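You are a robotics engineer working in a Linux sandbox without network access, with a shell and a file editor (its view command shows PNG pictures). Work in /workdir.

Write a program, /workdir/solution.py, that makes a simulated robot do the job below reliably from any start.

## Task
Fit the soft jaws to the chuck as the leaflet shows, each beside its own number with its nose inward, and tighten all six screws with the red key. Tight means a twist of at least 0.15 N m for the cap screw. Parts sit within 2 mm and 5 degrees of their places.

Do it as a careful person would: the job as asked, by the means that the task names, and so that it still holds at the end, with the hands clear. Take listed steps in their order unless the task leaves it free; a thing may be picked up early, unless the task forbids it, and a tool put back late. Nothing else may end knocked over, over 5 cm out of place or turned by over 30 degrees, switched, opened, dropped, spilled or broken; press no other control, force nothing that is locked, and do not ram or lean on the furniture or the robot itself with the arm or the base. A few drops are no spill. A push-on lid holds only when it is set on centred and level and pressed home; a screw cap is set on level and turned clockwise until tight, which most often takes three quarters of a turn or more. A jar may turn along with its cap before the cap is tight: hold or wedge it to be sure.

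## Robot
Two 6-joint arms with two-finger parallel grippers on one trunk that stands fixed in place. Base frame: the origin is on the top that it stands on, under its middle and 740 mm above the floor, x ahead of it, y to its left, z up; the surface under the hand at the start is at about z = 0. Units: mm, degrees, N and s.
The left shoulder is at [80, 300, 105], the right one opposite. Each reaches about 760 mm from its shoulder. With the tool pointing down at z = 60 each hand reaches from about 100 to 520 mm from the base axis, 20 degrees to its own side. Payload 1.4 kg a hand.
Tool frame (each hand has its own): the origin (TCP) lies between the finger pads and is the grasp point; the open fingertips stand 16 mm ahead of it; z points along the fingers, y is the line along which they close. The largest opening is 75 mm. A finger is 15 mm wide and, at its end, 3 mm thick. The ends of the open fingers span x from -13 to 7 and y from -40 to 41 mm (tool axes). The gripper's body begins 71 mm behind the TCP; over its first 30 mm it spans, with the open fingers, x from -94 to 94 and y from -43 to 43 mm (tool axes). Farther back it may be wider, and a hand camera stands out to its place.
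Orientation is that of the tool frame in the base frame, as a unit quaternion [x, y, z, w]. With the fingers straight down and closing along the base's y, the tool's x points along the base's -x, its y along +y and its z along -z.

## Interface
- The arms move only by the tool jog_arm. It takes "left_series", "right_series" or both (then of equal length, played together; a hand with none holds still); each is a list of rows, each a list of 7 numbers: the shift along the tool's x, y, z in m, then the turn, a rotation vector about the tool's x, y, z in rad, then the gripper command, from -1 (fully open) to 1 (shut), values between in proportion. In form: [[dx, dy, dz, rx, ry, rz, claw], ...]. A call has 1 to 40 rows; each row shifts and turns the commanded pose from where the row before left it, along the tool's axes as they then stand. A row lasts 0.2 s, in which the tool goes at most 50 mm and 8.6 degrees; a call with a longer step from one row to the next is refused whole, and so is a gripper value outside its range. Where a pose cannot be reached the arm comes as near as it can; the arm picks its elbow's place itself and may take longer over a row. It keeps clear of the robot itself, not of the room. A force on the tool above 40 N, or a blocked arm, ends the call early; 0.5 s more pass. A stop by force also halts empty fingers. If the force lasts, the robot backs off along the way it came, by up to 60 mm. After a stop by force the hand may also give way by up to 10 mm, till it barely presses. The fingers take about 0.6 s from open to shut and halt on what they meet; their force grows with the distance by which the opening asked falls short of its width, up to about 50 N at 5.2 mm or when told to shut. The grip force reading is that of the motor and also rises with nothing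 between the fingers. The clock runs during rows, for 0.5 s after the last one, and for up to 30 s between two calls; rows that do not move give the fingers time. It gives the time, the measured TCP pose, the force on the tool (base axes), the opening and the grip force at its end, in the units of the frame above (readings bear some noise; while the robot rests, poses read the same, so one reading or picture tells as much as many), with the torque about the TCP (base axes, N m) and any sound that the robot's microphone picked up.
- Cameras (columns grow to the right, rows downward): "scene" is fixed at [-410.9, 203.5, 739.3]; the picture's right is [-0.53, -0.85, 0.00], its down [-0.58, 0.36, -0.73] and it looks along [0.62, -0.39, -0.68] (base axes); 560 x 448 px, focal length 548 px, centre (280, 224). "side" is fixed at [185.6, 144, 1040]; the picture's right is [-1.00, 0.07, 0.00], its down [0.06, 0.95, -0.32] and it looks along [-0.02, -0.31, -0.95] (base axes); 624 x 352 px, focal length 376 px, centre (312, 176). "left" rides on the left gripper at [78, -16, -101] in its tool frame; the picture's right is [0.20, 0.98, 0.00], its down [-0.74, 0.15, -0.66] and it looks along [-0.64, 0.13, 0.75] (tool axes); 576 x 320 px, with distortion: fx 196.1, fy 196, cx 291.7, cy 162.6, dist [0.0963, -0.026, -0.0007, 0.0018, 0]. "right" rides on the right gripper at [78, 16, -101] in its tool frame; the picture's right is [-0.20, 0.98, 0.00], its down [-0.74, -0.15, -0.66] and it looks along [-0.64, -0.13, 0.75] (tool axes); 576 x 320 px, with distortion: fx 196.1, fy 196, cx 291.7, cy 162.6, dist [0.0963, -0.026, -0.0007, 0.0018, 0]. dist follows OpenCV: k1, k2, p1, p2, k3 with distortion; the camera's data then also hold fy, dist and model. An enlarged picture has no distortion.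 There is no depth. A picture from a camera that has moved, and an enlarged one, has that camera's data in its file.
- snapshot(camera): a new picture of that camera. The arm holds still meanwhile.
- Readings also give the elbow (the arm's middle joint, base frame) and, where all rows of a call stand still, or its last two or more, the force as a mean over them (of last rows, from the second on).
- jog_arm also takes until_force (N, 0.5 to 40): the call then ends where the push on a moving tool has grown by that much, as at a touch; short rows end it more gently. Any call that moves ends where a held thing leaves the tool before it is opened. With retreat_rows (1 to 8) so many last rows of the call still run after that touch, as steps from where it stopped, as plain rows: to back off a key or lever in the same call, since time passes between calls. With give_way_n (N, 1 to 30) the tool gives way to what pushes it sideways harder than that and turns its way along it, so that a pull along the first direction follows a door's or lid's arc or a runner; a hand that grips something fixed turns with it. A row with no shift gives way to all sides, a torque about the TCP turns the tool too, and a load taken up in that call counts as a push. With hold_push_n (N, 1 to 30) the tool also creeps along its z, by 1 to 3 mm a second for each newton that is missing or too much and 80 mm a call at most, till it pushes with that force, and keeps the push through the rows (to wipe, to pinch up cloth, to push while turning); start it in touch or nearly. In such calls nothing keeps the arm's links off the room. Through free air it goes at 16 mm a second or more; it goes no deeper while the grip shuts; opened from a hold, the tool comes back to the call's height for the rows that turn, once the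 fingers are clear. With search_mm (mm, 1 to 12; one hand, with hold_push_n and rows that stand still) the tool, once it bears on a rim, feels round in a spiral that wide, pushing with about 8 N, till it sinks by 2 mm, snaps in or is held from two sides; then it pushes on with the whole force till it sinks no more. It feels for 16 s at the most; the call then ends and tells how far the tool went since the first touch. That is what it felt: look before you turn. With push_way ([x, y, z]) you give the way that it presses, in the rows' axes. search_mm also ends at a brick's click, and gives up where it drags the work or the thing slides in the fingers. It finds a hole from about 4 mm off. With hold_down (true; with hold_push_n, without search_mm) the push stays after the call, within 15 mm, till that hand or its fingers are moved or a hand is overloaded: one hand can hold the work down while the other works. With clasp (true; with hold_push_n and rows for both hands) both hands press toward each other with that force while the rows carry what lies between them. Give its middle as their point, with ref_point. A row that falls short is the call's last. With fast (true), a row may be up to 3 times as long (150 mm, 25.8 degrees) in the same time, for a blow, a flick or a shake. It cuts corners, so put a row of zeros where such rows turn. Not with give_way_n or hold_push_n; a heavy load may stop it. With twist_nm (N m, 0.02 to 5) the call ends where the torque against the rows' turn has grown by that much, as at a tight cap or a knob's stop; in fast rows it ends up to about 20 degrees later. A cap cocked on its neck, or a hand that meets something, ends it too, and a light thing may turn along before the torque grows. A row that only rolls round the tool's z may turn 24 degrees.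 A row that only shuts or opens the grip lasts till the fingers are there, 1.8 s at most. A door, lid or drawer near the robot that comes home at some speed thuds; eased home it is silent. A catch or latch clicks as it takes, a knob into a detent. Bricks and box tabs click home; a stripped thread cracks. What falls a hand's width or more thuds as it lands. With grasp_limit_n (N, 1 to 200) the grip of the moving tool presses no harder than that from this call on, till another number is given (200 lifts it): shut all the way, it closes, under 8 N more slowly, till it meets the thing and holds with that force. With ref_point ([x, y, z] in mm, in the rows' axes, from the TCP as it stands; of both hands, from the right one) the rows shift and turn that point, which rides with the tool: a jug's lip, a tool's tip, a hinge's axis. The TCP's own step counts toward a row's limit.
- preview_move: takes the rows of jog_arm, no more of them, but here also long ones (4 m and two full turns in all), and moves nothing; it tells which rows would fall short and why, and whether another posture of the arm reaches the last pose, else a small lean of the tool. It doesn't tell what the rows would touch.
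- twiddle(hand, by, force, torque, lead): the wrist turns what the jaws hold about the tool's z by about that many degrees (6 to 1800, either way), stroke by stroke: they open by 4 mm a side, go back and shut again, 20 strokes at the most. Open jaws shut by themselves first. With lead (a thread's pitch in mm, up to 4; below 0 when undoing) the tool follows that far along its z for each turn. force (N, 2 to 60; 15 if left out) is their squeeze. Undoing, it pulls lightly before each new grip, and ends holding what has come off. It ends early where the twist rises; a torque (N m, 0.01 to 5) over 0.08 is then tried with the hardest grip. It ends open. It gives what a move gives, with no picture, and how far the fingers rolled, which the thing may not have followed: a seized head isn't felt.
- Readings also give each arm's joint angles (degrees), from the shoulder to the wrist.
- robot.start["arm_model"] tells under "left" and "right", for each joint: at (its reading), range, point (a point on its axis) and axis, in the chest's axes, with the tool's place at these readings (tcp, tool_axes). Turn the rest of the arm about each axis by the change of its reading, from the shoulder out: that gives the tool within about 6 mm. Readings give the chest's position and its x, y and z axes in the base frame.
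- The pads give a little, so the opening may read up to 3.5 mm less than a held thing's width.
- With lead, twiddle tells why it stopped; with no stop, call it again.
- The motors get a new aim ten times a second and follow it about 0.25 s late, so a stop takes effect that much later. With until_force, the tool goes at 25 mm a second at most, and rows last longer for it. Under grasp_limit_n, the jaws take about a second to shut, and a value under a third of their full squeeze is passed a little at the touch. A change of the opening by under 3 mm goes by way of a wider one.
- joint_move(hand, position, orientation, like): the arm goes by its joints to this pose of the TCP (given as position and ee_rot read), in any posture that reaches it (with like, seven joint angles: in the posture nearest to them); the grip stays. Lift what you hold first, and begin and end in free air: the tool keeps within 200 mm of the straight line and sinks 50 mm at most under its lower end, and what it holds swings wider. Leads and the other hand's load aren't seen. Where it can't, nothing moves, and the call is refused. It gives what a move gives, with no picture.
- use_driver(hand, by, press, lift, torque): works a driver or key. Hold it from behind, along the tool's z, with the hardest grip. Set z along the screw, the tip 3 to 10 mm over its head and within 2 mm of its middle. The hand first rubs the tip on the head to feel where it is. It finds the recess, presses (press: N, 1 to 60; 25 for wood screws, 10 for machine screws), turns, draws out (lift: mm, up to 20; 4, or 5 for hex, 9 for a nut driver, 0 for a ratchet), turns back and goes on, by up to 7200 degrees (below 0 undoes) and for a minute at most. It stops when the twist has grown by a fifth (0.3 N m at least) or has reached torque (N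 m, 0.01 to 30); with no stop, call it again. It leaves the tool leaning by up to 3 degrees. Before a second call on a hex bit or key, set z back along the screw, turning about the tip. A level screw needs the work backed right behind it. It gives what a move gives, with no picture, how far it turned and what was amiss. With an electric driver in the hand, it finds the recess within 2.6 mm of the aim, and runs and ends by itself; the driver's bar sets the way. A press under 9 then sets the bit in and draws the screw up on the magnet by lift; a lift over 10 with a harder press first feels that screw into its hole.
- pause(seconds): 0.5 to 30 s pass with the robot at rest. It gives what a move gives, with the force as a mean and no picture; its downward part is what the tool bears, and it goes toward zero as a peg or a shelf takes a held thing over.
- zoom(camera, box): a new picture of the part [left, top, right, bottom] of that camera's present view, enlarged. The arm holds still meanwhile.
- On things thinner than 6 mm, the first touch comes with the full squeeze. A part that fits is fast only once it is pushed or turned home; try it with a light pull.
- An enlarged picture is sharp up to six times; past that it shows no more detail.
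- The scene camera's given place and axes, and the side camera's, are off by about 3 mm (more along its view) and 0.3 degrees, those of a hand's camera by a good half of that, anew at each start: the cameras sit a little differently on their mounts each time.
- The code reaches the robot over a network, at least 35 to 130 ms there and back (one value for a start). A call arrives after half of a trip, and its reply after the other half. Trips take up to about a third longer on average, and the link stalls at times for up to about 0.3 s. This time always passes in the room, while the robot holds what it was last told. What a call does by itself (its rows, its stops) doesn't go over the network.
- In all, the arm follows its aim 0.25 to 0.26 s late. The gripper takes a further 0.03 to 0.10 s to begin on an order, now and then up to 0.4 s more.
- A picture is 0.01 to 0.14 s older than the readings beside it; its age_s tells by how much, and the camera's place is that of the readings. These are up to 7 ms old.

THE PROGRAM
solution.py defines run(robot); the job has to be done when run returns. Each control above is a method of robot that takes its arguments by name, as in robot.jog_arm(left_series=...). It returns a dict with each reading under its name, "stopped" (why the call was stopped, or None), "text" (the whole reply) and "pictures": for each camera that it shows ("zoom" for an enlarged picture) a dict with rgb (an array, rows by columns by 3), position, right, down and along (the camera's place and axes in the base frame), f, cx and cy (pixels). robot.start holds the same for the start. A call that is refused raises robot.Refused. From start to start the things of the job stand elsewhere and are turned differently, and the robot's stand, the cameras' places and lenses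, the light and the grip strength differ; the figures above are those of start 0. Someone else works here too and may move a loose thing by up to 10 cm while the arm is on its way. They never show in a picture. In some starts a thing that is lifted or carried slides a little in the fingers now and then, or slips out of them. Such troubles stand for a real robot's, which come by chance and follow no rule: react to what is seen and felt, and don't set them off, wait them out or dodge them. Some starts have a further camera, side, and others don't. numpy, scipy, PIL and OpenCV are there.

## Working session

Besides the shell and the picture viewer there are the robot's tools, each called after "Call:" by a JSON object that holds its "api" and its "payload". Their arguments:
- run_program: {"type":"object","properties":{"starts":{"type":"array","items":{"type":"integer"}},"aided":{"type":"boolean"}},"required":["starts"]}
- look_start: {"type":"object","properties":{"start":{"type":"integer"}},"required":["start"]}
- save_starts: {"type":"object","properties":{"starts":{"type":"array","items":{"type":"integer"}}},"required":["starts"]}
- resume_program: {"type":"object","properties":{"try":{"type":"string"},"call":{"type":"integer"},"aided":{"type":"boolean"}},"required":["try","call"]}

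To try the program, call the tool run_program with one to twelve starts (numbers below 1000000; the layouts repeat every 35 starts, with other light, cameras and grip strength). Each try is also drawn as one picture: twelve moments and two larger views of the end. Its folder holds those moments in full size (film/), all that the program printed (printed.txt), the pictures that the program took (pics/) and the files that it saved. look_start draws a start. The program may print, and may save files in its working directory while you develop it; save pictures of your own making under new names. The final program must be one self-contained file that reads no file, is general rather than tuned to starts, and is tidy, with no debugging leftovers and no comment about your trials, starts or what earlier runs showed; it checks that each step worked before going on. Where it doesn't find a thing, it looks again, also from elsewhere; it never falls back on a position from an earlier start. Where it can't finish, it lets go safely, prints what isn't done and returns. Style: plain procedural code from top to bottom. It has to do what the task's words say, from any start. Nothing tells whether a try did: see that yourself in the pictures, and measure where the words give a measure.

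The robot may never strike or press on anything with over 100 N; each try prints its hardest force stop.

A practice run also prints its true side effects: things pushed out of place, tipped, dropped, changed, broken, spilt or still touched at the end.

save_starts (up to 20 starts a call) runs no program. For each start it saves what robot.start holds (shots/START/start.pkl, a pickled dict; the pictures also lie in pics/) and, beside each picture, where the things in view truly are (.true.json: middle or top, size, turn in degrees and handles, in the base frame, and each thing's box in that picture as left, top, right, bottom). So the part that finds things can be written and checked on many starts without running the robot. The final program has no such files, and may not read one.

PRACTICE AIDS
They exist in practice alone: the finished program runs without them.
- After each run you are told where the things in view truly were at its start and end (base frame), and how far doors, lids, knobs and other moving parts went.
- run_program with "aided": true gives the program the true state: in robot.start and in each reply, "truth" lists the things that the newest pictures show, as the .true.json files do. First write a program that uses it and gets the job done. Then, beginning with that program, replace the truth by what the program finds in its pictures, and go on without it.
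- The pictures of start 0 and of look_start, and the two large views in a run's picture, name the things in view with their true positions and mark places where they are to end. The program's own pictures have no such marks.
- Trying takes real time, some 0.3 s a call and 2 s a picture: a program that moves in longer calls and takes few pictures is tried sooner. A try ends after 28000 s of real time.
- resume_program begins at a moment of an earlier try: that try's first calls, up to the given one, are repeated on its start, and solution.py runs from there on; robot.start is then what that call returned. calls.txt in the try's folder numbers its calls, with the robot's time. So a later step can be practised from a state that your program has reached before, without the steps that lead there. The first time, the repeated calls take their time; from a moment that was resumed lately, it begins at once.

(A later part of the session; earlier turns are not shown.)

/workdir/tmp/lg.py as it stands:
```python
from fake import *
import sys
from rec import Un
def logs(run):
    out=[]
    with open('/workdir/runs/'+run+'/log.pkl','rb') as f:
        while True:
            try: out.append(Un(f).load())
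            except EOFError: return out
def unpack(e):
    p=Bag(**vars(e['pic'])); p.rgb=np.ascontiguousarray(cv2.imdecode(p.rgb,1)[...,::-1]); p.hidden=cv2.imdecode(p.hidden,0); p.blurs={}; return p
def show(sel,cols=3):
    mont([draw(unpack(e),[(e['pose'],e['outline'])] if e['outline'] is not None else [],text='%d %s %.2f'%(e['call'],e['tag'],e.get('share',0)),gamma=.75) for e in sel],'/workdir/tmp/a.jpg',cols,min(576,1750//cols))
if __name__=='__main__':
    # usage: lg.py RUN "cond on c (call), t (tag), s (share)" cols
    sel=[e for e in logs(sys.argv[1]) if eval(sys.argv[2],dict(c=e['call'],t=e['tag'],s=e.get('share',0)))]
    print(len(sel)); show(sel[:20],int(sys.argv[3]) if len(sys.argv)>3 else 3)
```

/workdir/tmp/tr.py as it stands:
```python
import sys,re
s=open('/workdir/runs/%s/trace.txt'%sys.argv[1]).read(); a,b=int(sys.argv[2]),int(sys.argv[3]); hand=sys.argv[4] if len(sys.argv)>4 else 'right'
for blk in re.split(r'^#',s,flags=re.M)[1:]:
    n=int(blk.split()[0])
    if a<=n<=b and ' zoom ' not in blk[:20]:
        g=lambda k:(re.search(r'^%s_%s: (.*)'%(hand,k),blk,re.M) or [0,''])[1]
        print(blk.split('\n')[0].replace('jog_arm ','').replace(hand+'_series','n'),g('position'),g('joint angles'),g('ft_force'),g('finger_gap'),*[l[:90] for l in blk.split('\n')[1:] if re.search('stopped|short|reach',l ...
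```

```bash
cd /workdir/tmp; python lg.py 053_start57 "(169<=c<=300 and t in ('jaw','chuck') and s>.42)" 4; python tr.py 053_start57 265 300 | cut -c1-200
```

```text
13
265 {'n': 3} [275.6, -167.2, 45.2] [29.5, -8.4, 0.0, 130.4, 41.0, 80.9, -23.0] [0.0, -1.3, 1.2] 45.9
266 {'n': 4} [274.5, -167.9, 25.6] [29.3, -7.0, 0.0, 133.9, 36.1, 80.5, -23.2] [-0.8, -0.5, 2.5] 45.9
267 {'n': 3} [274.6, -168.0, 17.2] [29.3, -6.0, 0.0, 135.2, 33.9, 80.5, -23.3] [-0.7, 0.7, 0.5] 45.9
268 {'n': 2} [274.4, -168.0, 16.7] [29.3, -5.8, 0.0, 135.1, 34.0, 80.6, -23.3] [-1.0, -0.3, 1.2] 25.8
269 {'n': 6} [273.6, -169.3, 61.7] [29.0, -9.5, 0.0, 127.3, 45.9, 80.3, -23.4] [-1.8, 0.4, -2.4] 25.8
271 {'n': 25} [433.4, -281.4, 107.4] [7.6, 26.4, 0.0, 75.4, 81.0, 115.1, 83.0] [-0.4, 1.0, -0.4] 25.8
274 {'n': 3} [443.4, -283.0, 104.0] [7.4, 25.9, 0.0, 76.9, 77.5, 115.8, 84.5] [0.7, 0.2, 6.0] 25.8
275 {'n': 7} [444.9, -281.4, 104.0] [7.5, 25.8, 0.0, 77.0, 77.0, 115.5, 84.5] [0.9, 0.7, 5.4] 25.8
276 {'n': 7} [439.0, -284.7, 86.3] [7.3, 27.4, 0.0, 78.8, 76.5, 115.8, 84.2] [-3.7, -0.6, 2.4] 25.8
277 {'n': 7} [441.5, -283.2, 86.3] [7.4, 27.6, 0.0, 78.5, 76.2, 115.7, 84.7] [0.6, -0.6, -1.1] 25.8
278 {'n': 7} [440.4, -283.2, 85.5] [7.3, 27.7, 0.0, 78.5, 76.4, 115.5, 84.4] [-1.0, -0.2, -1.1] 25.8
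279 {'n': 7} [440.2, -283.3, 88.1] [7.4, 27.2, 0.0, 78.6, 76.4, 115.6, 84.5] [0.4, -1.1, -0.6] 25.8
280 {'n': 7} [440.0, -282.9, 84.7] [7.4, 26.8, 0.0, 80.0, 74.9, 115.5, 84.1] [1.4, -0.4, 4.6] 25.8
281 {'n': 12} [439.6, -283.0, 84.6] [7.4, 26.7, 0.0, 80.1, 74.9, 115.4, 84.1] [1.0, -0.8, 2.3] 25.8
282 {'n': 1} [439.2, -283.3, 86.7] [7.4, 26.7, 0.0, 79.6, 75.5, 115.5, 84.2] [2.2, 0.5, -0.3] 25.8
283 {'n': 2} [439.1, -284.0, 86.5] [7.3, 26.8, 0.0, 79.6, 75.6, 115.5, 84.5] [0.2, 0.5, -0.5] 41.8
284 {'n': 5} [439.7, -284.0, 119.3] [7.1, 27.1, 0.0, 71.6, 83.3, 115.2, 84.5] [-2.6, -0.8, -0.7] 41.8
287 {'n': 2} [440.4, -284.6, 130.3] [6.9, 27.3, 0.0, 68.9, 85.6, 115.0, 84.6] [-1.3, -0.3, -0.8] 41.8
288 {'n': 9} [378.3, -124.2, 184.6] [20.6, -1.7, 0.0, 98.0, 58.4, 86.8, 84.3] [0.1, 0.0, 0.2] 41.8
291 {'n': 8} [419.9, -302.9, 186.0] [-6.0, 3.5, 0.0, 89.5, 61.3, 88.1, 42.3] [-0.4, 0.3, -0.6] 41.8
296 {'n': 14} [174.7, -108.3, 189.0] [46.4, -17.5, 0.0, 105.5, 81.7, 88.0, 79.3] [0.9, 0.6, 0.2] 41.8
```

View /workdir/tmp/a.jpg

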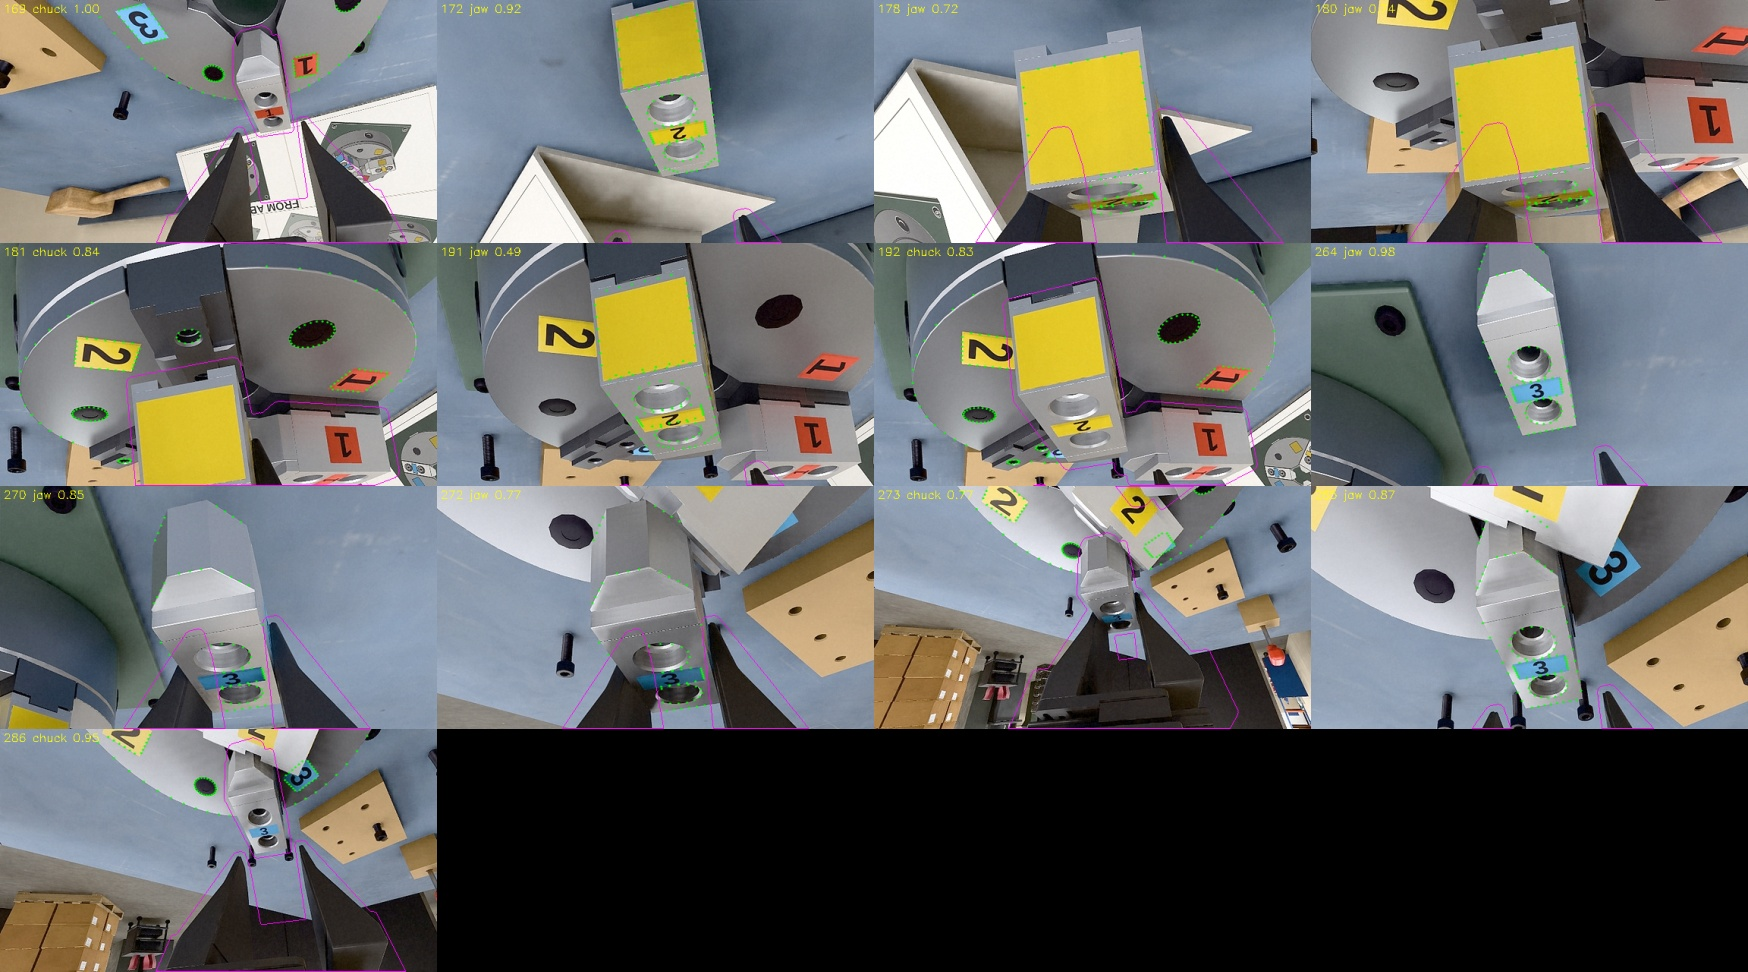

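```bash
cd /workdir/runs; grep -n -E '^== step|TROUBLE|^pick|^lay' 053_start81/dbg.txt | cut -c1-170 | head -50; echo; grep -n -E '^== step|TROUBLE|^pick|^lay' 053_start38/dbg.txt | cut -c1-170 | head -70
```

```text
51:== step 0 call 84 at 120 s cpu 13 sim 100
61:== step 1 call 105 at 158 s cpu 13 sim 130
71:== step 2 call 126 at 199 s cpu 14 sim 157
88:== step 3 call 160 at 264 s cpu 17 sim 164
98:== step 4 call 182 at 308 s cpu 17 sim 269
99:pick 1.94 [ 447.82 -272.87    5.35] [  4.95  27.06  86.65  58.54  -1.49 -23.62] angle 10 30.0
118:== step 5 call 244 at 403 s cpu 19 sim 368
119:pick 1.89 [ 339.61 -377.71   -0.15] [-15.33  -2.35 125.22  38.77   2.6    0.73] angle 20 30.0
130:== step 6 call 271 at 440 s cpu 21 sim 410
131:pick 1.79 [ 385.47 -208.6     5.15] [ 15.24  16.09 102.11  53.38   5.2   16.13] angle 10 30.0
142:== step 7 call 299 at 477 s cpu 23 sim 451
143:pick 1.79 [ 271.85 -260.9     0.34] [ 10.65 -10.09 131.15  50.31   5.06  11.49] angle 10 30.0
154:== step 8 call 328 at 515 s cpu 25 sim 491
155:pick 1.75 [ 416.15 -242.18    5.3 ] [  9.92  12.   108.13  41.4    6.07  10.38] angle 20 30.0
166:== step 9 call 357 at 555 s cpu 26 sim 533
167:pick 0.81 [ 241.14 -196.43    6.86] [  4.91 -16.49 139.49  57.75 -12.4   96.22] angle -15 30.0
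174:TROUBLE the screw isn't where it was seen
175:== step 10 call 361 at 566 s cpu 30 sim 543
228:TROUBLE a screw isn't found
229:== step 11 call 483 at 721 s cpu 63 sim 640
239:pick 0.86 [ 241.43 -196.74    6.96] [  4.83 -16.74 139.64  57.61 -12.37  96.14] angle -15 30.0
246:TROUBLE the screw isn't where it was seen
247:== step 12 call 504 at 752 s cpu 70 sim 659
262:TROUBLE the screw is out of reach
263:== step 13 call 541 at 805 s cpu 84 sim 686
267:TROUBLE the screw is out of reach
268:== step 14 call 548 at 818 s cpu 89 sim 694
292:pick 0.75 [ 242.51 -195.57    6.34] [  4.87 -16.68 139.86  57.03 -12.66  96.19] angle -15 30.0
297:TROUBLE the screw isn't where it was seen
298:== step 15 call 624 at 908 s cpu 109 sim 751
318:pick 0.9 [ 241.83 -196.89    6.6 ] [  4.4  -16.26 139.53  57.59 -12.74  95.7 ] angle -15 30.0
325:TROUBLE the screw isn't where it was seen
326:== step 16 call 670 at 956 s cpu 120 sim 782
347:pick 0.77 [ 242.02 -195.73    6.42] [  4.77 -16.78 139.93  57.1  -12.73  96.08] angle -15 30.0
350:TROUBLE the screw isn't where it was seen
351:== step 17 call 714 at 1005 s cpu 132 sim 815
377:pick 1.06 [ 244.13 -197.64    7.05] [  3.86 -16.23 139.5   57.23 -13.    95.14] angle -15 30.0
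384:TROUBLE the screw isn't where it was seen
385:== step 18 call 783 at 1084 s cpu 151 sim 872
405:pick 0.9 [ 241.96 -196.88    6.72] [  4.34 -16.26 139.52  57.58 -12.8   95.63] angle -15 30.0
412:TROUBLE the screw isn't where it was seen
413:== step 19 call 828 at 1138 s cpu 166 sim 908
437:pick 1.05 [ 244.24 -197.53    7.16] [  3.97 -16.36 139.53  57.18 -12.92  95.26] angle -15 30.0
444:TROUBLE the screw isn't where it was seen
445:== step 20 call 895 at 1211 s cpu 186 sim 964
500:TROUBLE a screw isn't found
501:== step 21 call 1018 at 1346 s cpu 219 sim 1060

49:== step 0 call 84 at 106 s cpu 11 sim 90
59:== step 1 call 106 at 148 s cpu 11 sim 118
69:== step 2 call 129 at 198 s cpu 12 sim 151
77:== step 3 call 144 at 228 s cpu 13 sim 178
87:== step 4 call 166 at 277 s cpu 13 sim 212
88:pick 1.85 [ 531.3  -521.65   -0.42] [-24.31  51.55  49.09  60.54   5.15  22.1 ] angle 20 30.0
101:== step 5 call 202 at 331 s cpu 15 sim 265
102:pick 1.84 [ 312.66 -366.42    0.41] [-15.97  -8.32 131.05  38.39  -7.54 -12.36] angle 20 30.0
113:== step 6 call 231 at 366 s cpu 16 sim 305
114:pick 1.72 [ 480.14 -500.17   -0.15] [-26.49  36.43  75.01  50.86 -10.72 -22.47] angle 20 30.0
125:== step 7 call 260 at 403 s cpu 18 sim 346
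126:pick 1.71 [ 543.49 -275.14   -0.28] [  1.66  41.89  65.83  55.98 -13.47 -31.54] angle 20 30.0
137:== step 8 call 293 at 444 s cpu 20 sim 394
138:pick 1.65 [ 644.38 -485.43   -0.66] [-20.12  55.18  49.38  36.61 -14.66 -13.14] angle 40 30.0
150:== step 9 call 323 at 485 s cpu 21 sim 436
151:TROUBLE the screw is out of reach
152:== step 10 call 324 at 493 s cpu 26 sim 442
156:TROUBLE the screw is out of reach
157:== step 11 call 328 at 506 s cpu 32 sim 452
161:TROUBLE the screw is out of reach
162:== step 12 call 332 at 518 s cpu 38 sim 459
166:TROUBLE the screw is out of reach
167:== step 13 call 336 at 531 s cpu 45 sim 468
171:TROUBLE the screw is out of reach
172:== step 14 call 340 at 546 s cpu 53 sim 479
176:TROUBLE the screw is out of reach
177:== step 15 call 344 at 560 s cpu 60 sim 489
182:TROUBLE the screw is out of reach
183:== step 16 call 348 at 576 s cpu 67 sim 498
187:pick 0.37 [ 625.28 -343.35    1.71] [-11.38  33.34  96.36   0.42 -26.27 -23.91] angle 25 30.0
191:pick 0.34 [ 625.4  -343.16    1.56] [-12.28  34.5   94.04   3.17 -29.65 -26.72] angle 25 30.0
194:TROUBLE the screw is out of reach
195:== step 17 call 362 at 607 s cpu 79 sim 527
200:pick 0.37 [ 630.61 -345.17    1.86] [-11.82  34.33  95.35  -0.01 -27.89 -26.07] angle 25 30.0
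204:TROUBLE the screw is out of reach
205:== step 18 call 371 at 633 s cpu 89 sim 548
209:pick 0.29 [ 626.13 -343.95    1.75] [-11.63  33.4   96.74  -0.35 -27.44 -26.16] angle 25 30.0
216:lay screw 2.0 -60.0 [ 460.32 -482.84   44.26]
220:== step 19 call 395 at 679 s cpu 97 sim 588
221:pick 1.92 [ 458.27 -483.28    5.05] [-25.45  39.39  68.2   63.96   2.92  31.56] angle 10 30.0
224:TROUBLE the screw is out of reach
225:== step 20 call 401 at 688 s cpu 98 sim 597
229:pick 1.01 [ 448.01 -489.87    3.27] [-23.19  41.01  72.55  56.82 -12.1  -41.88] angle 80 30.0
235:lay screw 3.825165847247732 105.0 [ 419.86 -455.43   17.89]
236:== step 21 call 425 at 728 s cpu 102 sim 636
237:pick 1.21 [ 415.19 -483.62    5.5 ] [ -9.44  28.96  97.19  53.83  14.04 -86.77] angle 70 30.0
256:== step 22 call 466 at 802 s cpu 105 sim 692
338:== step 23 call 603 at 1112 s cpu 111 sim 947
413:== step 24 call 710 at 1343 s cpu 115 sim 1160
483:== step 25 call 806 at 1595 s cpu 119 sim 1364
557:== step 26 call 915 at 1943 s cpu 124 sim 1579
634:== step 27 call 1033 at 2276 s cpu 129 sim 1803
737:== step 28 call 1216 at 2819 s cpu 137 sim 2126
749:TROUBLE the key sticks in its holder
750:== step 29 call 1245 at 2880 s cpu 140 sim 2168
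775:== step 30 call 1277 at 2958 s cpu 142 sim 2230
776:== step 31 call 1277 at 2958 s cpu 142 sim 2230
```

```bash
cd /workdir/runs; grep -E 'calibrated|key hover' 053_start64/dbg.txt; tail -45 053_start64/dbg.txt | cut -c1-170; cat 053_start64/printed.txt; grep -B22 -A22 'sticks' 053_start38/dbg.txt | cut -c1-150
```

```text
calibrated 12 [-0.   -0.19 -0.24  0.3  -1.98 -2.27] [ 0.    0.03  0.06  0.13  0.12 -0.  ] [ 1.2  -0.34 -4.55 -0.22  0.07 -0.06] [ 420.52 -211.84   55.5 ] 45.40841862492269
key hover 0.0 70.0 0.9147286821705426 118 [ 8.98  3.08 -1.19 -0.06  0.12 -0.33] [0.84 0.16 0.09 0.11 0.2  0.16]
   entry 0 0 [-0.17 -0.35 -5.54] 0
      crept [-14.29   0.07  -1.66] 38.7
STOP stopped in row 5 (right hand): the torque grew by the amount asked; the commanded pose is now the measured one 17.2 [ 11.54  -8.88 103.34  55.66 -24.48 -36.32]
   stroke 1422 [0.32 0.96 0.2 ] 97 -0.02 True
   wring 3 0.02
   wring 6 0.32
   wring 9 0.38
== step 15 call 1086 at 2501 s cpu 61 sim 1957
      key 0.72 56 [-0.85  0.09  5.03  0.06  0.2   0.11] gap 17.2
in hand 0.93 84 [ 3.47 -0.34  8.24  0.11 -1.04  0.46] gap 17.2
      key 0.82 60 [-2.92  0.26 -0.48  0.    1.32  0.06] gap 17.2
swivel 2.0 70.0 70.28312919452559
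      key 0.88 64 [-5.18  0.24  0.62  0.2   2.91  0.59] gap 17.2
swivel 2.0 72.0 74.91188714997726
      key 0.89 70 [12.63  0.13 -0.84  0.07 -7.85  0.14] gap 17.2
swivel 2.0 74.0 66.145195543382
      key 0.95 72 [-0.38 -0.04  0.01 -0.15 -0.22 -0.03] gap 17.2
TROUBLE the key can't be brought there
== step 16 call 1127 at 2585 s cpu 62 sim 2018
      key 0.55 43 [ 6.73 -0.42  3.2   0.11 -3.5  -0.43] gap 17.2
in hand 0.77 74 [ 32.34  -4.46   7.04  -1.56 -10.09  -0.64] gap 17.2
      key 0.37 25 [ 0.05 -2.06 -0.18 -0.62 -2.37  0.29] gap 17.2
in hand 0.77 60 [-33.96   3.6   -0.     0.48   7.44  -2.73] gap 17.2
swivel 2.0 70.0 67.29076988642925
      key 0.34 27 [ 8.48 -1.09  2.13 -0.85 -5.29  0.5 ] gap 17.2
in hand 0.73 64 [ 9.72 -1.89  7.51 -0.55  1.06  0.93] gap 17.2
      key 0.57 39 [ 4.63 -1.02  1.45 -0.49  0.29  1.41] gap 17.2
swivel 2.0 72.0 73.32588528707286
      key 0.35 25 [ 15.59  -0.76   0.66  -0.36 -10.9    0.33] gap 17.2
in hand 0.75 61 [-2.98 -0.72 -1.29  0.11  5.39  1.29] gap 17.2
      key 0.69 45 [ 2.59 -0.54  0.7  -0.24 -0.65  0.01] gap 17.2
swivel 2.0 74.0 78.7407210311319
travel short [ 0.16  0.55 -6.62  1.08  0.09 -0.17]
      key 0.59 39 [ 1.11 -0.23  0.52 -0.21 -0.8   0.43] gap 17.2
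in hand 0.71 58 [-1.12  0.17 -4.57 -0.06  0.41 -0.14] gap 17.2
      key 0.52 36 [-10.27   0.8    2.76   0.75   3.32  -0.06] gap 17.2
in hand 0.79 63 [-2.51  0.45  4.17  0.46  2.26  0.79] gap 17.2
   feel 0 [ -3.23  -2.29 -16.54]
   deeper -19.17602135202847
key down [-3.97 -0.38  4.75]
  [call 1185] SOUND ['heard: thud, thud']
key home 0.19834710743801653 24
TROUBLE the key doesn't stand in its holder
== step 17 call 1187 at 2715 s cpu 69 sim 2101
== step 18 call 1187 at 2715 s cpu 69 sim 2101
Trying again: the key can't be brought there
Trying again: the key doesn't stand in its holder
Not done: the key isn't back in its holder.
   stroke 1402 [ 0.42 -0.04 -0.27] 0 0.04 False
      key 0.93 70 [-0.49  0.01 -0.07 -0.01  0.11  0.01] gap 17.1
      jaw 0.88 42 [-0.3   0.15  0.13]
   entry 0 0 [-0.44 -0.18 -5.65] 0
      crept [-4.98 -0.07  1.82] 37.3
STOP stopped in row 7 (right hand): the torque grew by the amount asked; the commanded pose is now the measured one 17.1 [ 11.28 -13.01 107.68  52.2  
   stroke 1437 [0.14 0.63 0.22] 85 -0.03 True
   wring 3 0.01
   wring 6 0.14
   wring 9 0.37
== step 28 call 1216 at 2819 s cpu 137 sim 2126
      key 0.59 43 [ 0.93 -0.66 -2.35 -0.23 -0.34 -1.36] gap 17.1
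in hand 0.81 62 [-2.08 -0.19  5.54  0.69  6.65 -0.18] gap 17.1
      key 0.55 41 [ 2.19 -0.31 -2.5  -0.61 -4.98 -0.58] gap 17.1
in hand 0.74 54 [-1.33  0.33 -6.81  0.3   0.23  0.92] gap 17.1
swivel 2.0 75.0 81.87711743094964
      key 0.64 47 [-1.63  0.15 -0.04 -0.29 -0.95  0.81] gap 17.1
in hand 0.71 50 [-6.45  0.97 -1.13  0.9   6.45  0.24] gap 17.1
      key 0.7 53 [ 2.29 -0.36 -0.41 -0.36 -2.84 -0.63] gap 17.1
   feel 0 [-2.15 -1.54 -7.61]
   deeper -11.706650980666254
key down [ 7.9   0.81 26.58]
TROUBLE the key sticks in its holder
== step 29 call 1245 at 2880 s cpu 140 sim 2168
      key 0.69 51 [ 1.89 -0.37 -0.22 -0.33 -1.62 -0.52] gap 17.1
in hand 0.89 59 [ 2.98 -0.41 12.32 -1.19 -7.61  0.11] gap 17.1
      key 0.74 52 [ 1.48 -0.36 -0.01 -0.25 -0.87 -1.53] gap 17.1
   feel 0 [0.89 0.74 0.44]
   feel 1 [-1.1   1.62  0.46]
   feel 2 [ 0.65 -1.21  0.36]
   feel 3 [1.8  1.37 0.47]
   feel 4 [-2.75  0.28  0.47]
   feel 5 [ 2.78 -2.41  0.25]
   feel 6 [-0.1   4.59  0.65]
   feel 7 [-2.06 -0.36  0.14]
   feel 8 [4.45 0.3  0.45]
   feel 9 [-3.3   2.22  0.37]
   feel 10 [ 2.67 -3.73  0.32]
   feel 11 [1.73 3.62 0.26]
   feel 12 [-3.45 -0.48  0.37]
   feel 13 [ 5.86 -0.54  0.6 ]
   feel 14 [-0.95  5.16  0.37]
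   feel 15 [ 2.33 -1.76  0.73]
   feel 16 [5.43 3.63 0.53]
   feel 17 [-7.18  2.95 -6.59]
```

```bash
cd /workdir/tmp; python lg.py 053_start64 "(c>=1086 and t=='key')" 4; python tr.py 053_start64 1160 1190 | cut -c1-200
```

```text
91
1160 {'n': 3, 'grasp_limit_n': 200} [429.9, -273.1, 152.3] [-2.2, -22.5, 0.0, 146.6, -17.7, 75.0, -2.7] [-0.8, -0.4, -0.2] 17.2
1161 {'n': 4} [411.9, -278.7, 151.6] [-3.8, -27.5, 0.0, 149.5, -15.5, 73.7, -3.2] [0.5, -0.4, -0.9] 17.2
1162 {'n': 6} [411.5, -278.5, 197.0] [-4.0, -30.4, 0.0, 140.3, -3.5, 73.1, -3.4] [-0.5, -0.3, -1.4] 17.2
1168 {'n': 31} [741.2, -461.9, 141.5] [-4.8, 71.5, 0.0, 18.2, 19.9, 132.1, 11.9] [-2.3, 0.0, 2.6] 17.2
1169 {'n': 4} [741.6, -462.8, 140.8] [-4.7, 70.0, 0.0, 22.1, 16.8, 132.9, 12.1] [-0.1, 1.7, 7.2] 17.2
1176 {'n': 7} [744.6, -463.6, 142.5] [-4.6, 66.3, 0.0, 32.0, 6.6, 133.2, 10.0] [0.9, 0.2, 3.3] 17.2
1177 {'n': 7} [743.6, -463.2, 143.8] [-4.5, 65.5, 0.0, 33.2, 6.1, 133.3, 10.2] [1.8, -0.3, 2.4] 17.2
1178 {'n': 7} [743.1, -464.3, 143.3] [-4.7, 65.9, 0.0, 32.3, 6.9, 133.2, 10.1] [-6.2, 0.0, -0.6] 17.2
1179 {'n': 7} [743.4, -463.0, 145.6] [-4.6, 65.5, 0.0, 32.9, 6.4, 133.2, 10.0] [-2.0, 0.2, -0.6] 17.2
1180 {'n': 7} [743.9, -463.7, 153.0] [-4.6, 65.1, 0.0, 32.7, 5.9, 133.2, 10.0] [1.9, -0.6, 0.7] 17.2
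1181 {'n': 12} [744.2, -462.9, 147.1] [-4.4, 64.8, 0.0, 35.1, 3.2, 133.7, 9.6] [-0.3, 0.9, -0.2] 17.2
1182 {'n': 4} [740.9, -462.3, 144.4] [-4.4, 62.7, 0.0, 40.1, 0.1, 133.8, 9.6] [1.4, 0.3, 0.4] 17.2
1183 {'n': 6} [739.6, -463.2, 128.0] [-4.4, 61.3, 0.0, 48.6, -9.9, 134.1, 9.4] [0.7, -0.1, 0.7] 17.2
1184 {'n': 2} [739.4, -462.8, 126.8] [-4.4, 61.2, 0.0, 48.8, -9.8, 134.1, 9.4] [0.7, 0.0, 0.8] 44.2
1185 {'n': 8} [705.5, -425.3, 151.5] [-0.8, 49.1, 0.0, 64.4, -11.2, 137.4, 10.8] [2.9, -1.2, -0.1] 44.2
1187 {'n': 1} [706.7, -424.8, 150.3] [-0.7, 49.5, 0.0, 63.9, -10.9, 137.4, 10.7] [-4.3, -0.2, -0.1] 44.2
1188 {'n': 31} [16.6, -528.2, 198.1] [-99.3, -9.5, 0.0, 95.7, 79.8, 92.8, 3.0] [1.2, 1.1, -0.7] 44.2
```

View /workdir/tmp/a.jpg

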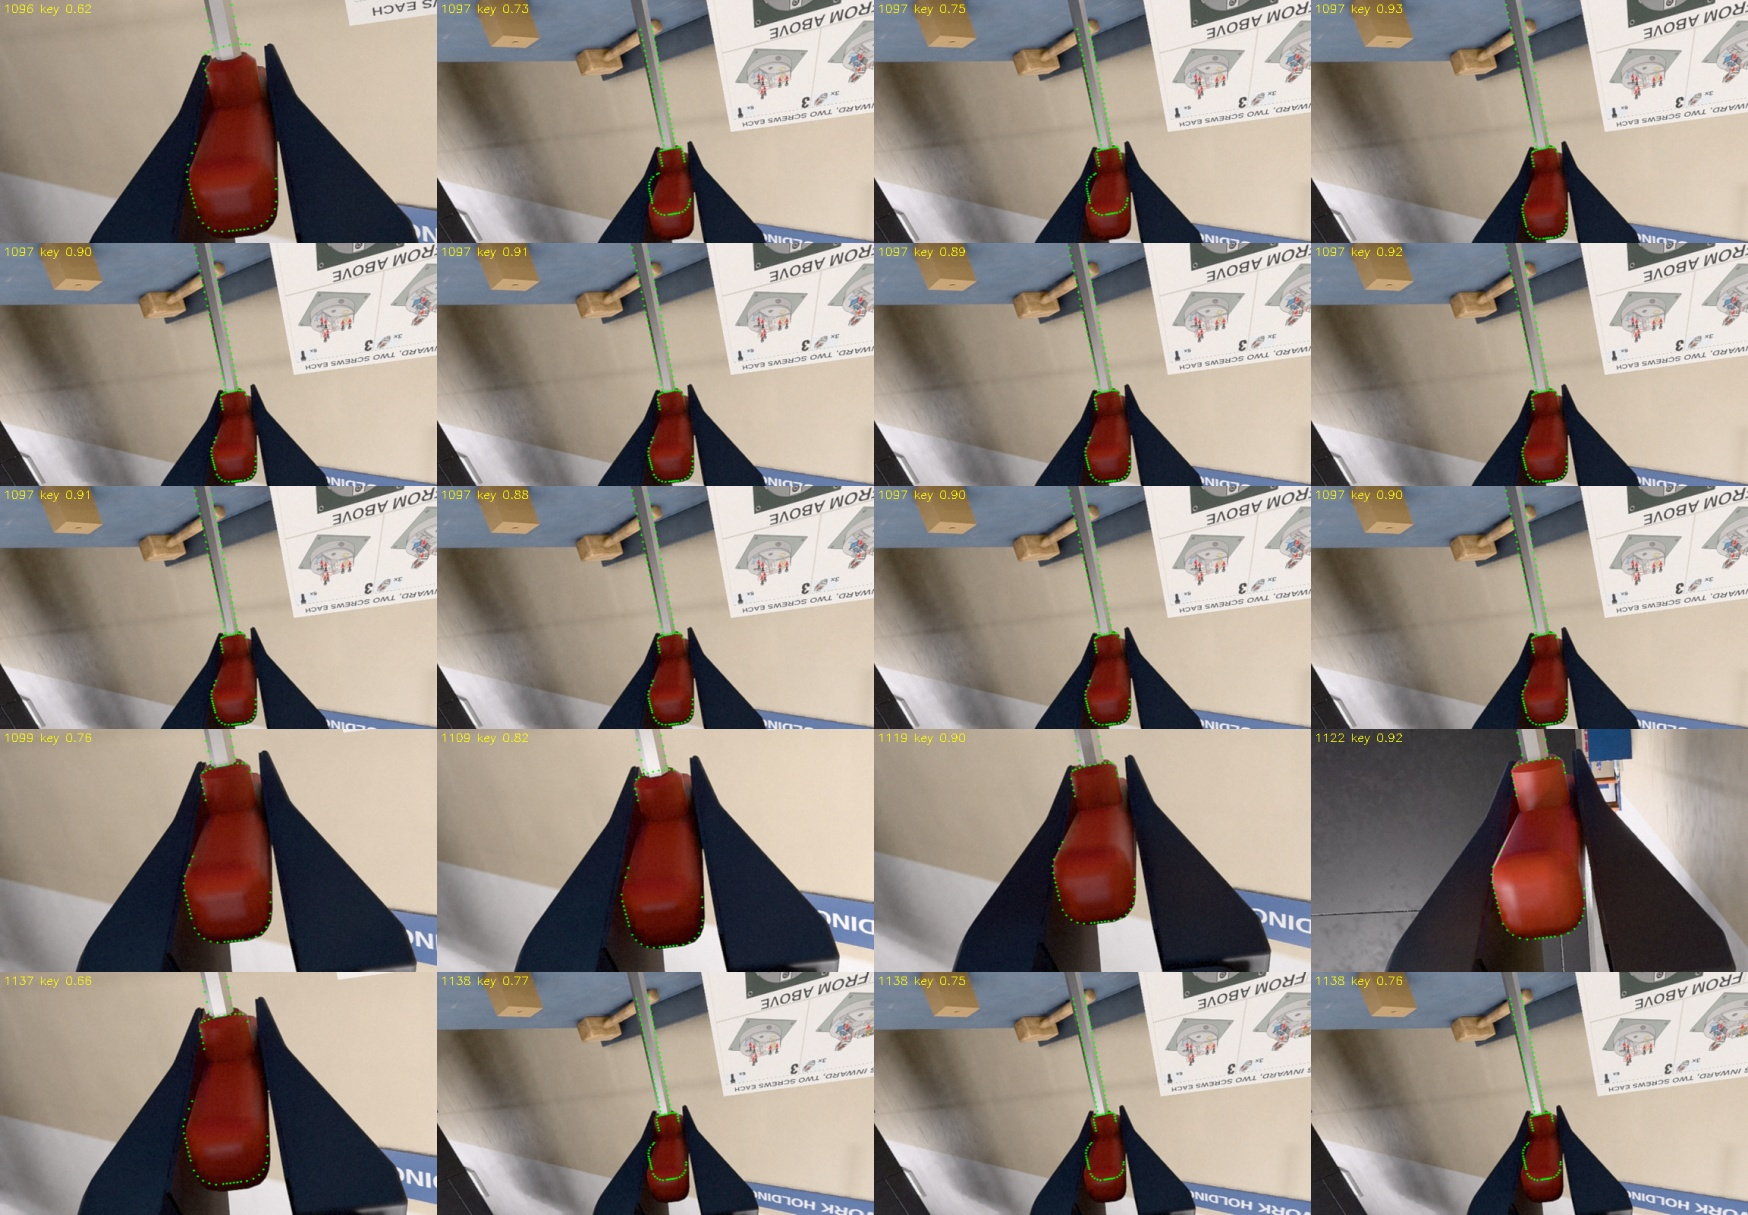

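```bash
cd /workdir/tmp; ls ../runs/053_start64 ../runs/053_start64/film; grep -h 'key hover' ../runs/04[1-9]*/dbg.txt ../runs/05*/dbg.txt | awk '{print $3,$4}' | sort | uniq -c; for d in ../runs/042* ../runs/053*; do echo $d $(grep -m1 'key hover' $d/dbg.txt | cut -c1-100); done; cat f1.py | head -30; python lg.py 053_start64 "(c>=1164 and t=='key' and (c in (1165,1170,1186) or s>.76)) or (t=='key' and c<420)" 4
```

```text
../runs/053_start64:
calls.txt
dbg.txt
film
film.png
log.pkl
pics
printed.txt
s0.pkl
s1.pkl
s10.pkl
s11.pkl
s12.pkl
s13.pkl
s14.pkl
s15.pkl
s16.pkl
s17.pkl
s18.pkl
s2.pkl
s3.pkl
s4.pkl
s5.pkl
s6.pkl
s7.pkl
s8.pkl
s9.pkl
solution.py
trace.txt

../runs/053_start64/film:
00_0s.png
01_51s.png
02_112s.png
03_191s.png
04_299s.png
05_460s.png
06_701s.png
07_873s.png
08_1078s.png
09_1335s.png
10_1733s.png
11_2108s.png
      2 0.0 35.0
     15 0.0 55.0
      1 0.0 60.0
      4 0.0 70.0
      1 0.0 75.0
../runs/042_start106 key hover 0.0 55.0 0.9484536082474226 92 [ 6.02 1.5 -2.04 -0.39 0.1 -0.65] [1.57 0.19 0.31 0.12
../runs/042_start132 key hover 0.0 70.0 0.9734513274336283 110 [ 8.08 -1.82 -1.45 -0.22 -0.12 -0.69] [0.58 0.2 0.05 0.13
../runs/042_start38
../runs/042_start70
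../runs/042_start78 key hover 0.0 70.0 0.8613861386138614 87 [ 6.07 3.04 -0.52 0.36 0.11 -0.27] [0.67 0.21 0.09 0.14
../runs/042_start91 key hover 0.0 55.0 0.9894736842105263 94 [-4.36 3.2 1.5 -0.12 -0.63 -0.02] [1.33 0.18 0.27 0.11
../runs/053_start38 key hover 0.0 70.0 0.8934426229508197 109 [ 5.92 -1.43 -0.07 -0.09 0.08 -0.24] [0.89 0.17 0.08 0.11
../runs/053_start48 key hover 0.0 55.0 0.9545454545454546 105 [ 0.17 -1.75 -0.93 -0.32 0.14 -0.37] [1.46 0.19 0.29 0.11
../runs/053_start50 key hover 0.0 55.0 0.9739130434782609 112 [ 0.1 -1.15 -2.34 -0.37 0.34 0.1 ] [1.46 0.18 0.3 0.11
../runs/053_start54
../runs/053_start55 key hover 0.0 60.0 0.923728813559322 109 [ 2.66 1.51 -3.05 -0.2 -0.05 0.17] [1.08 0.16 0.17 0.1
../runs/053_start57
../runs/053_start64 key hover 0.0 70.0 0.9147286821705426 118 [ 8.98 3.08 -1.19 -0.06 0.12 -0.33] [0.84 0.16 0.09 0.11
../runs/053_start68 key hover 0.0 35.0 0.9615384615384616 100 [ 9.68 -2.3 -1.59 -0.35 -0.84 -0.44] [1.71 0.27 0.68 0.14
../runs/053_start70
../runs/053_start81
../runs/053_start91
from ck import *
import json,glob
import m8
def layout(s):
    T={}
    for f in glob.glob('/workdir/shots/%d/pics/*.true.json'%s):
        for t in json.load(open(f))['things']: T[(t['name'],tuple(t['centre']))]=t
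    return list(T.values())
if __name__=='__main__':
    cal=[ck('042_start%d/s2'%s)[0] for s in (38,70,78,91,106,132)]
    R=cal[0]; L=R.other; print('left',L.q/DEG)
    yaw, tilt = grid((0, 180), (0, 8, -8, 16, -16, 24, -24, 32,-32, 40))
    grips=inverse(frame((4, 0, 24), facing(yaw, tilt)))
    rng=np.random.default_rng(0)
    parkedR=joints_for(R,lookout(R,-100,230)); parkedL=L.q.copy()
    for s in range(35):
        js=[t for t in layout(s) if t['name']=='soft jaw']
        for k,t in enumerate(js):
            if t['centre'][0]>150 and t['centre'][1]<60: continue
            res=[]
            for n in range(24):
                c=cal[n%6]; sh=np.r_[rng.uniform(-35,35,2),0]; out=[]
                jaws=[make_jaw(i,flat(*(np.array(u['centre'])*[1,1,0]+sh),u['yaw']+180)@frame((-8.5,0,0))) for i,u in enumerate(js)]
                for A in (R,L):
                    A.bias,A.sag,A.lift=(c.bias,c.sag,c.lift) if A is not cal[n%6] else (c.bias,c.sag,c.lift); A.blocked=[]; A.held=None; A.things=[make_mast()]+jaws
                    R.q,L.q=parkedR,parkedL
                    sp,fr=rate_stack(A,jaws[k].pose@inverse(grips),(0,20,45),46,[jaws[k]])
                    out.append(np.where(sp>1.5,fr,-99).max())
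                res.append(out)
            res=np.array(res); b=res.max(1)
159
```

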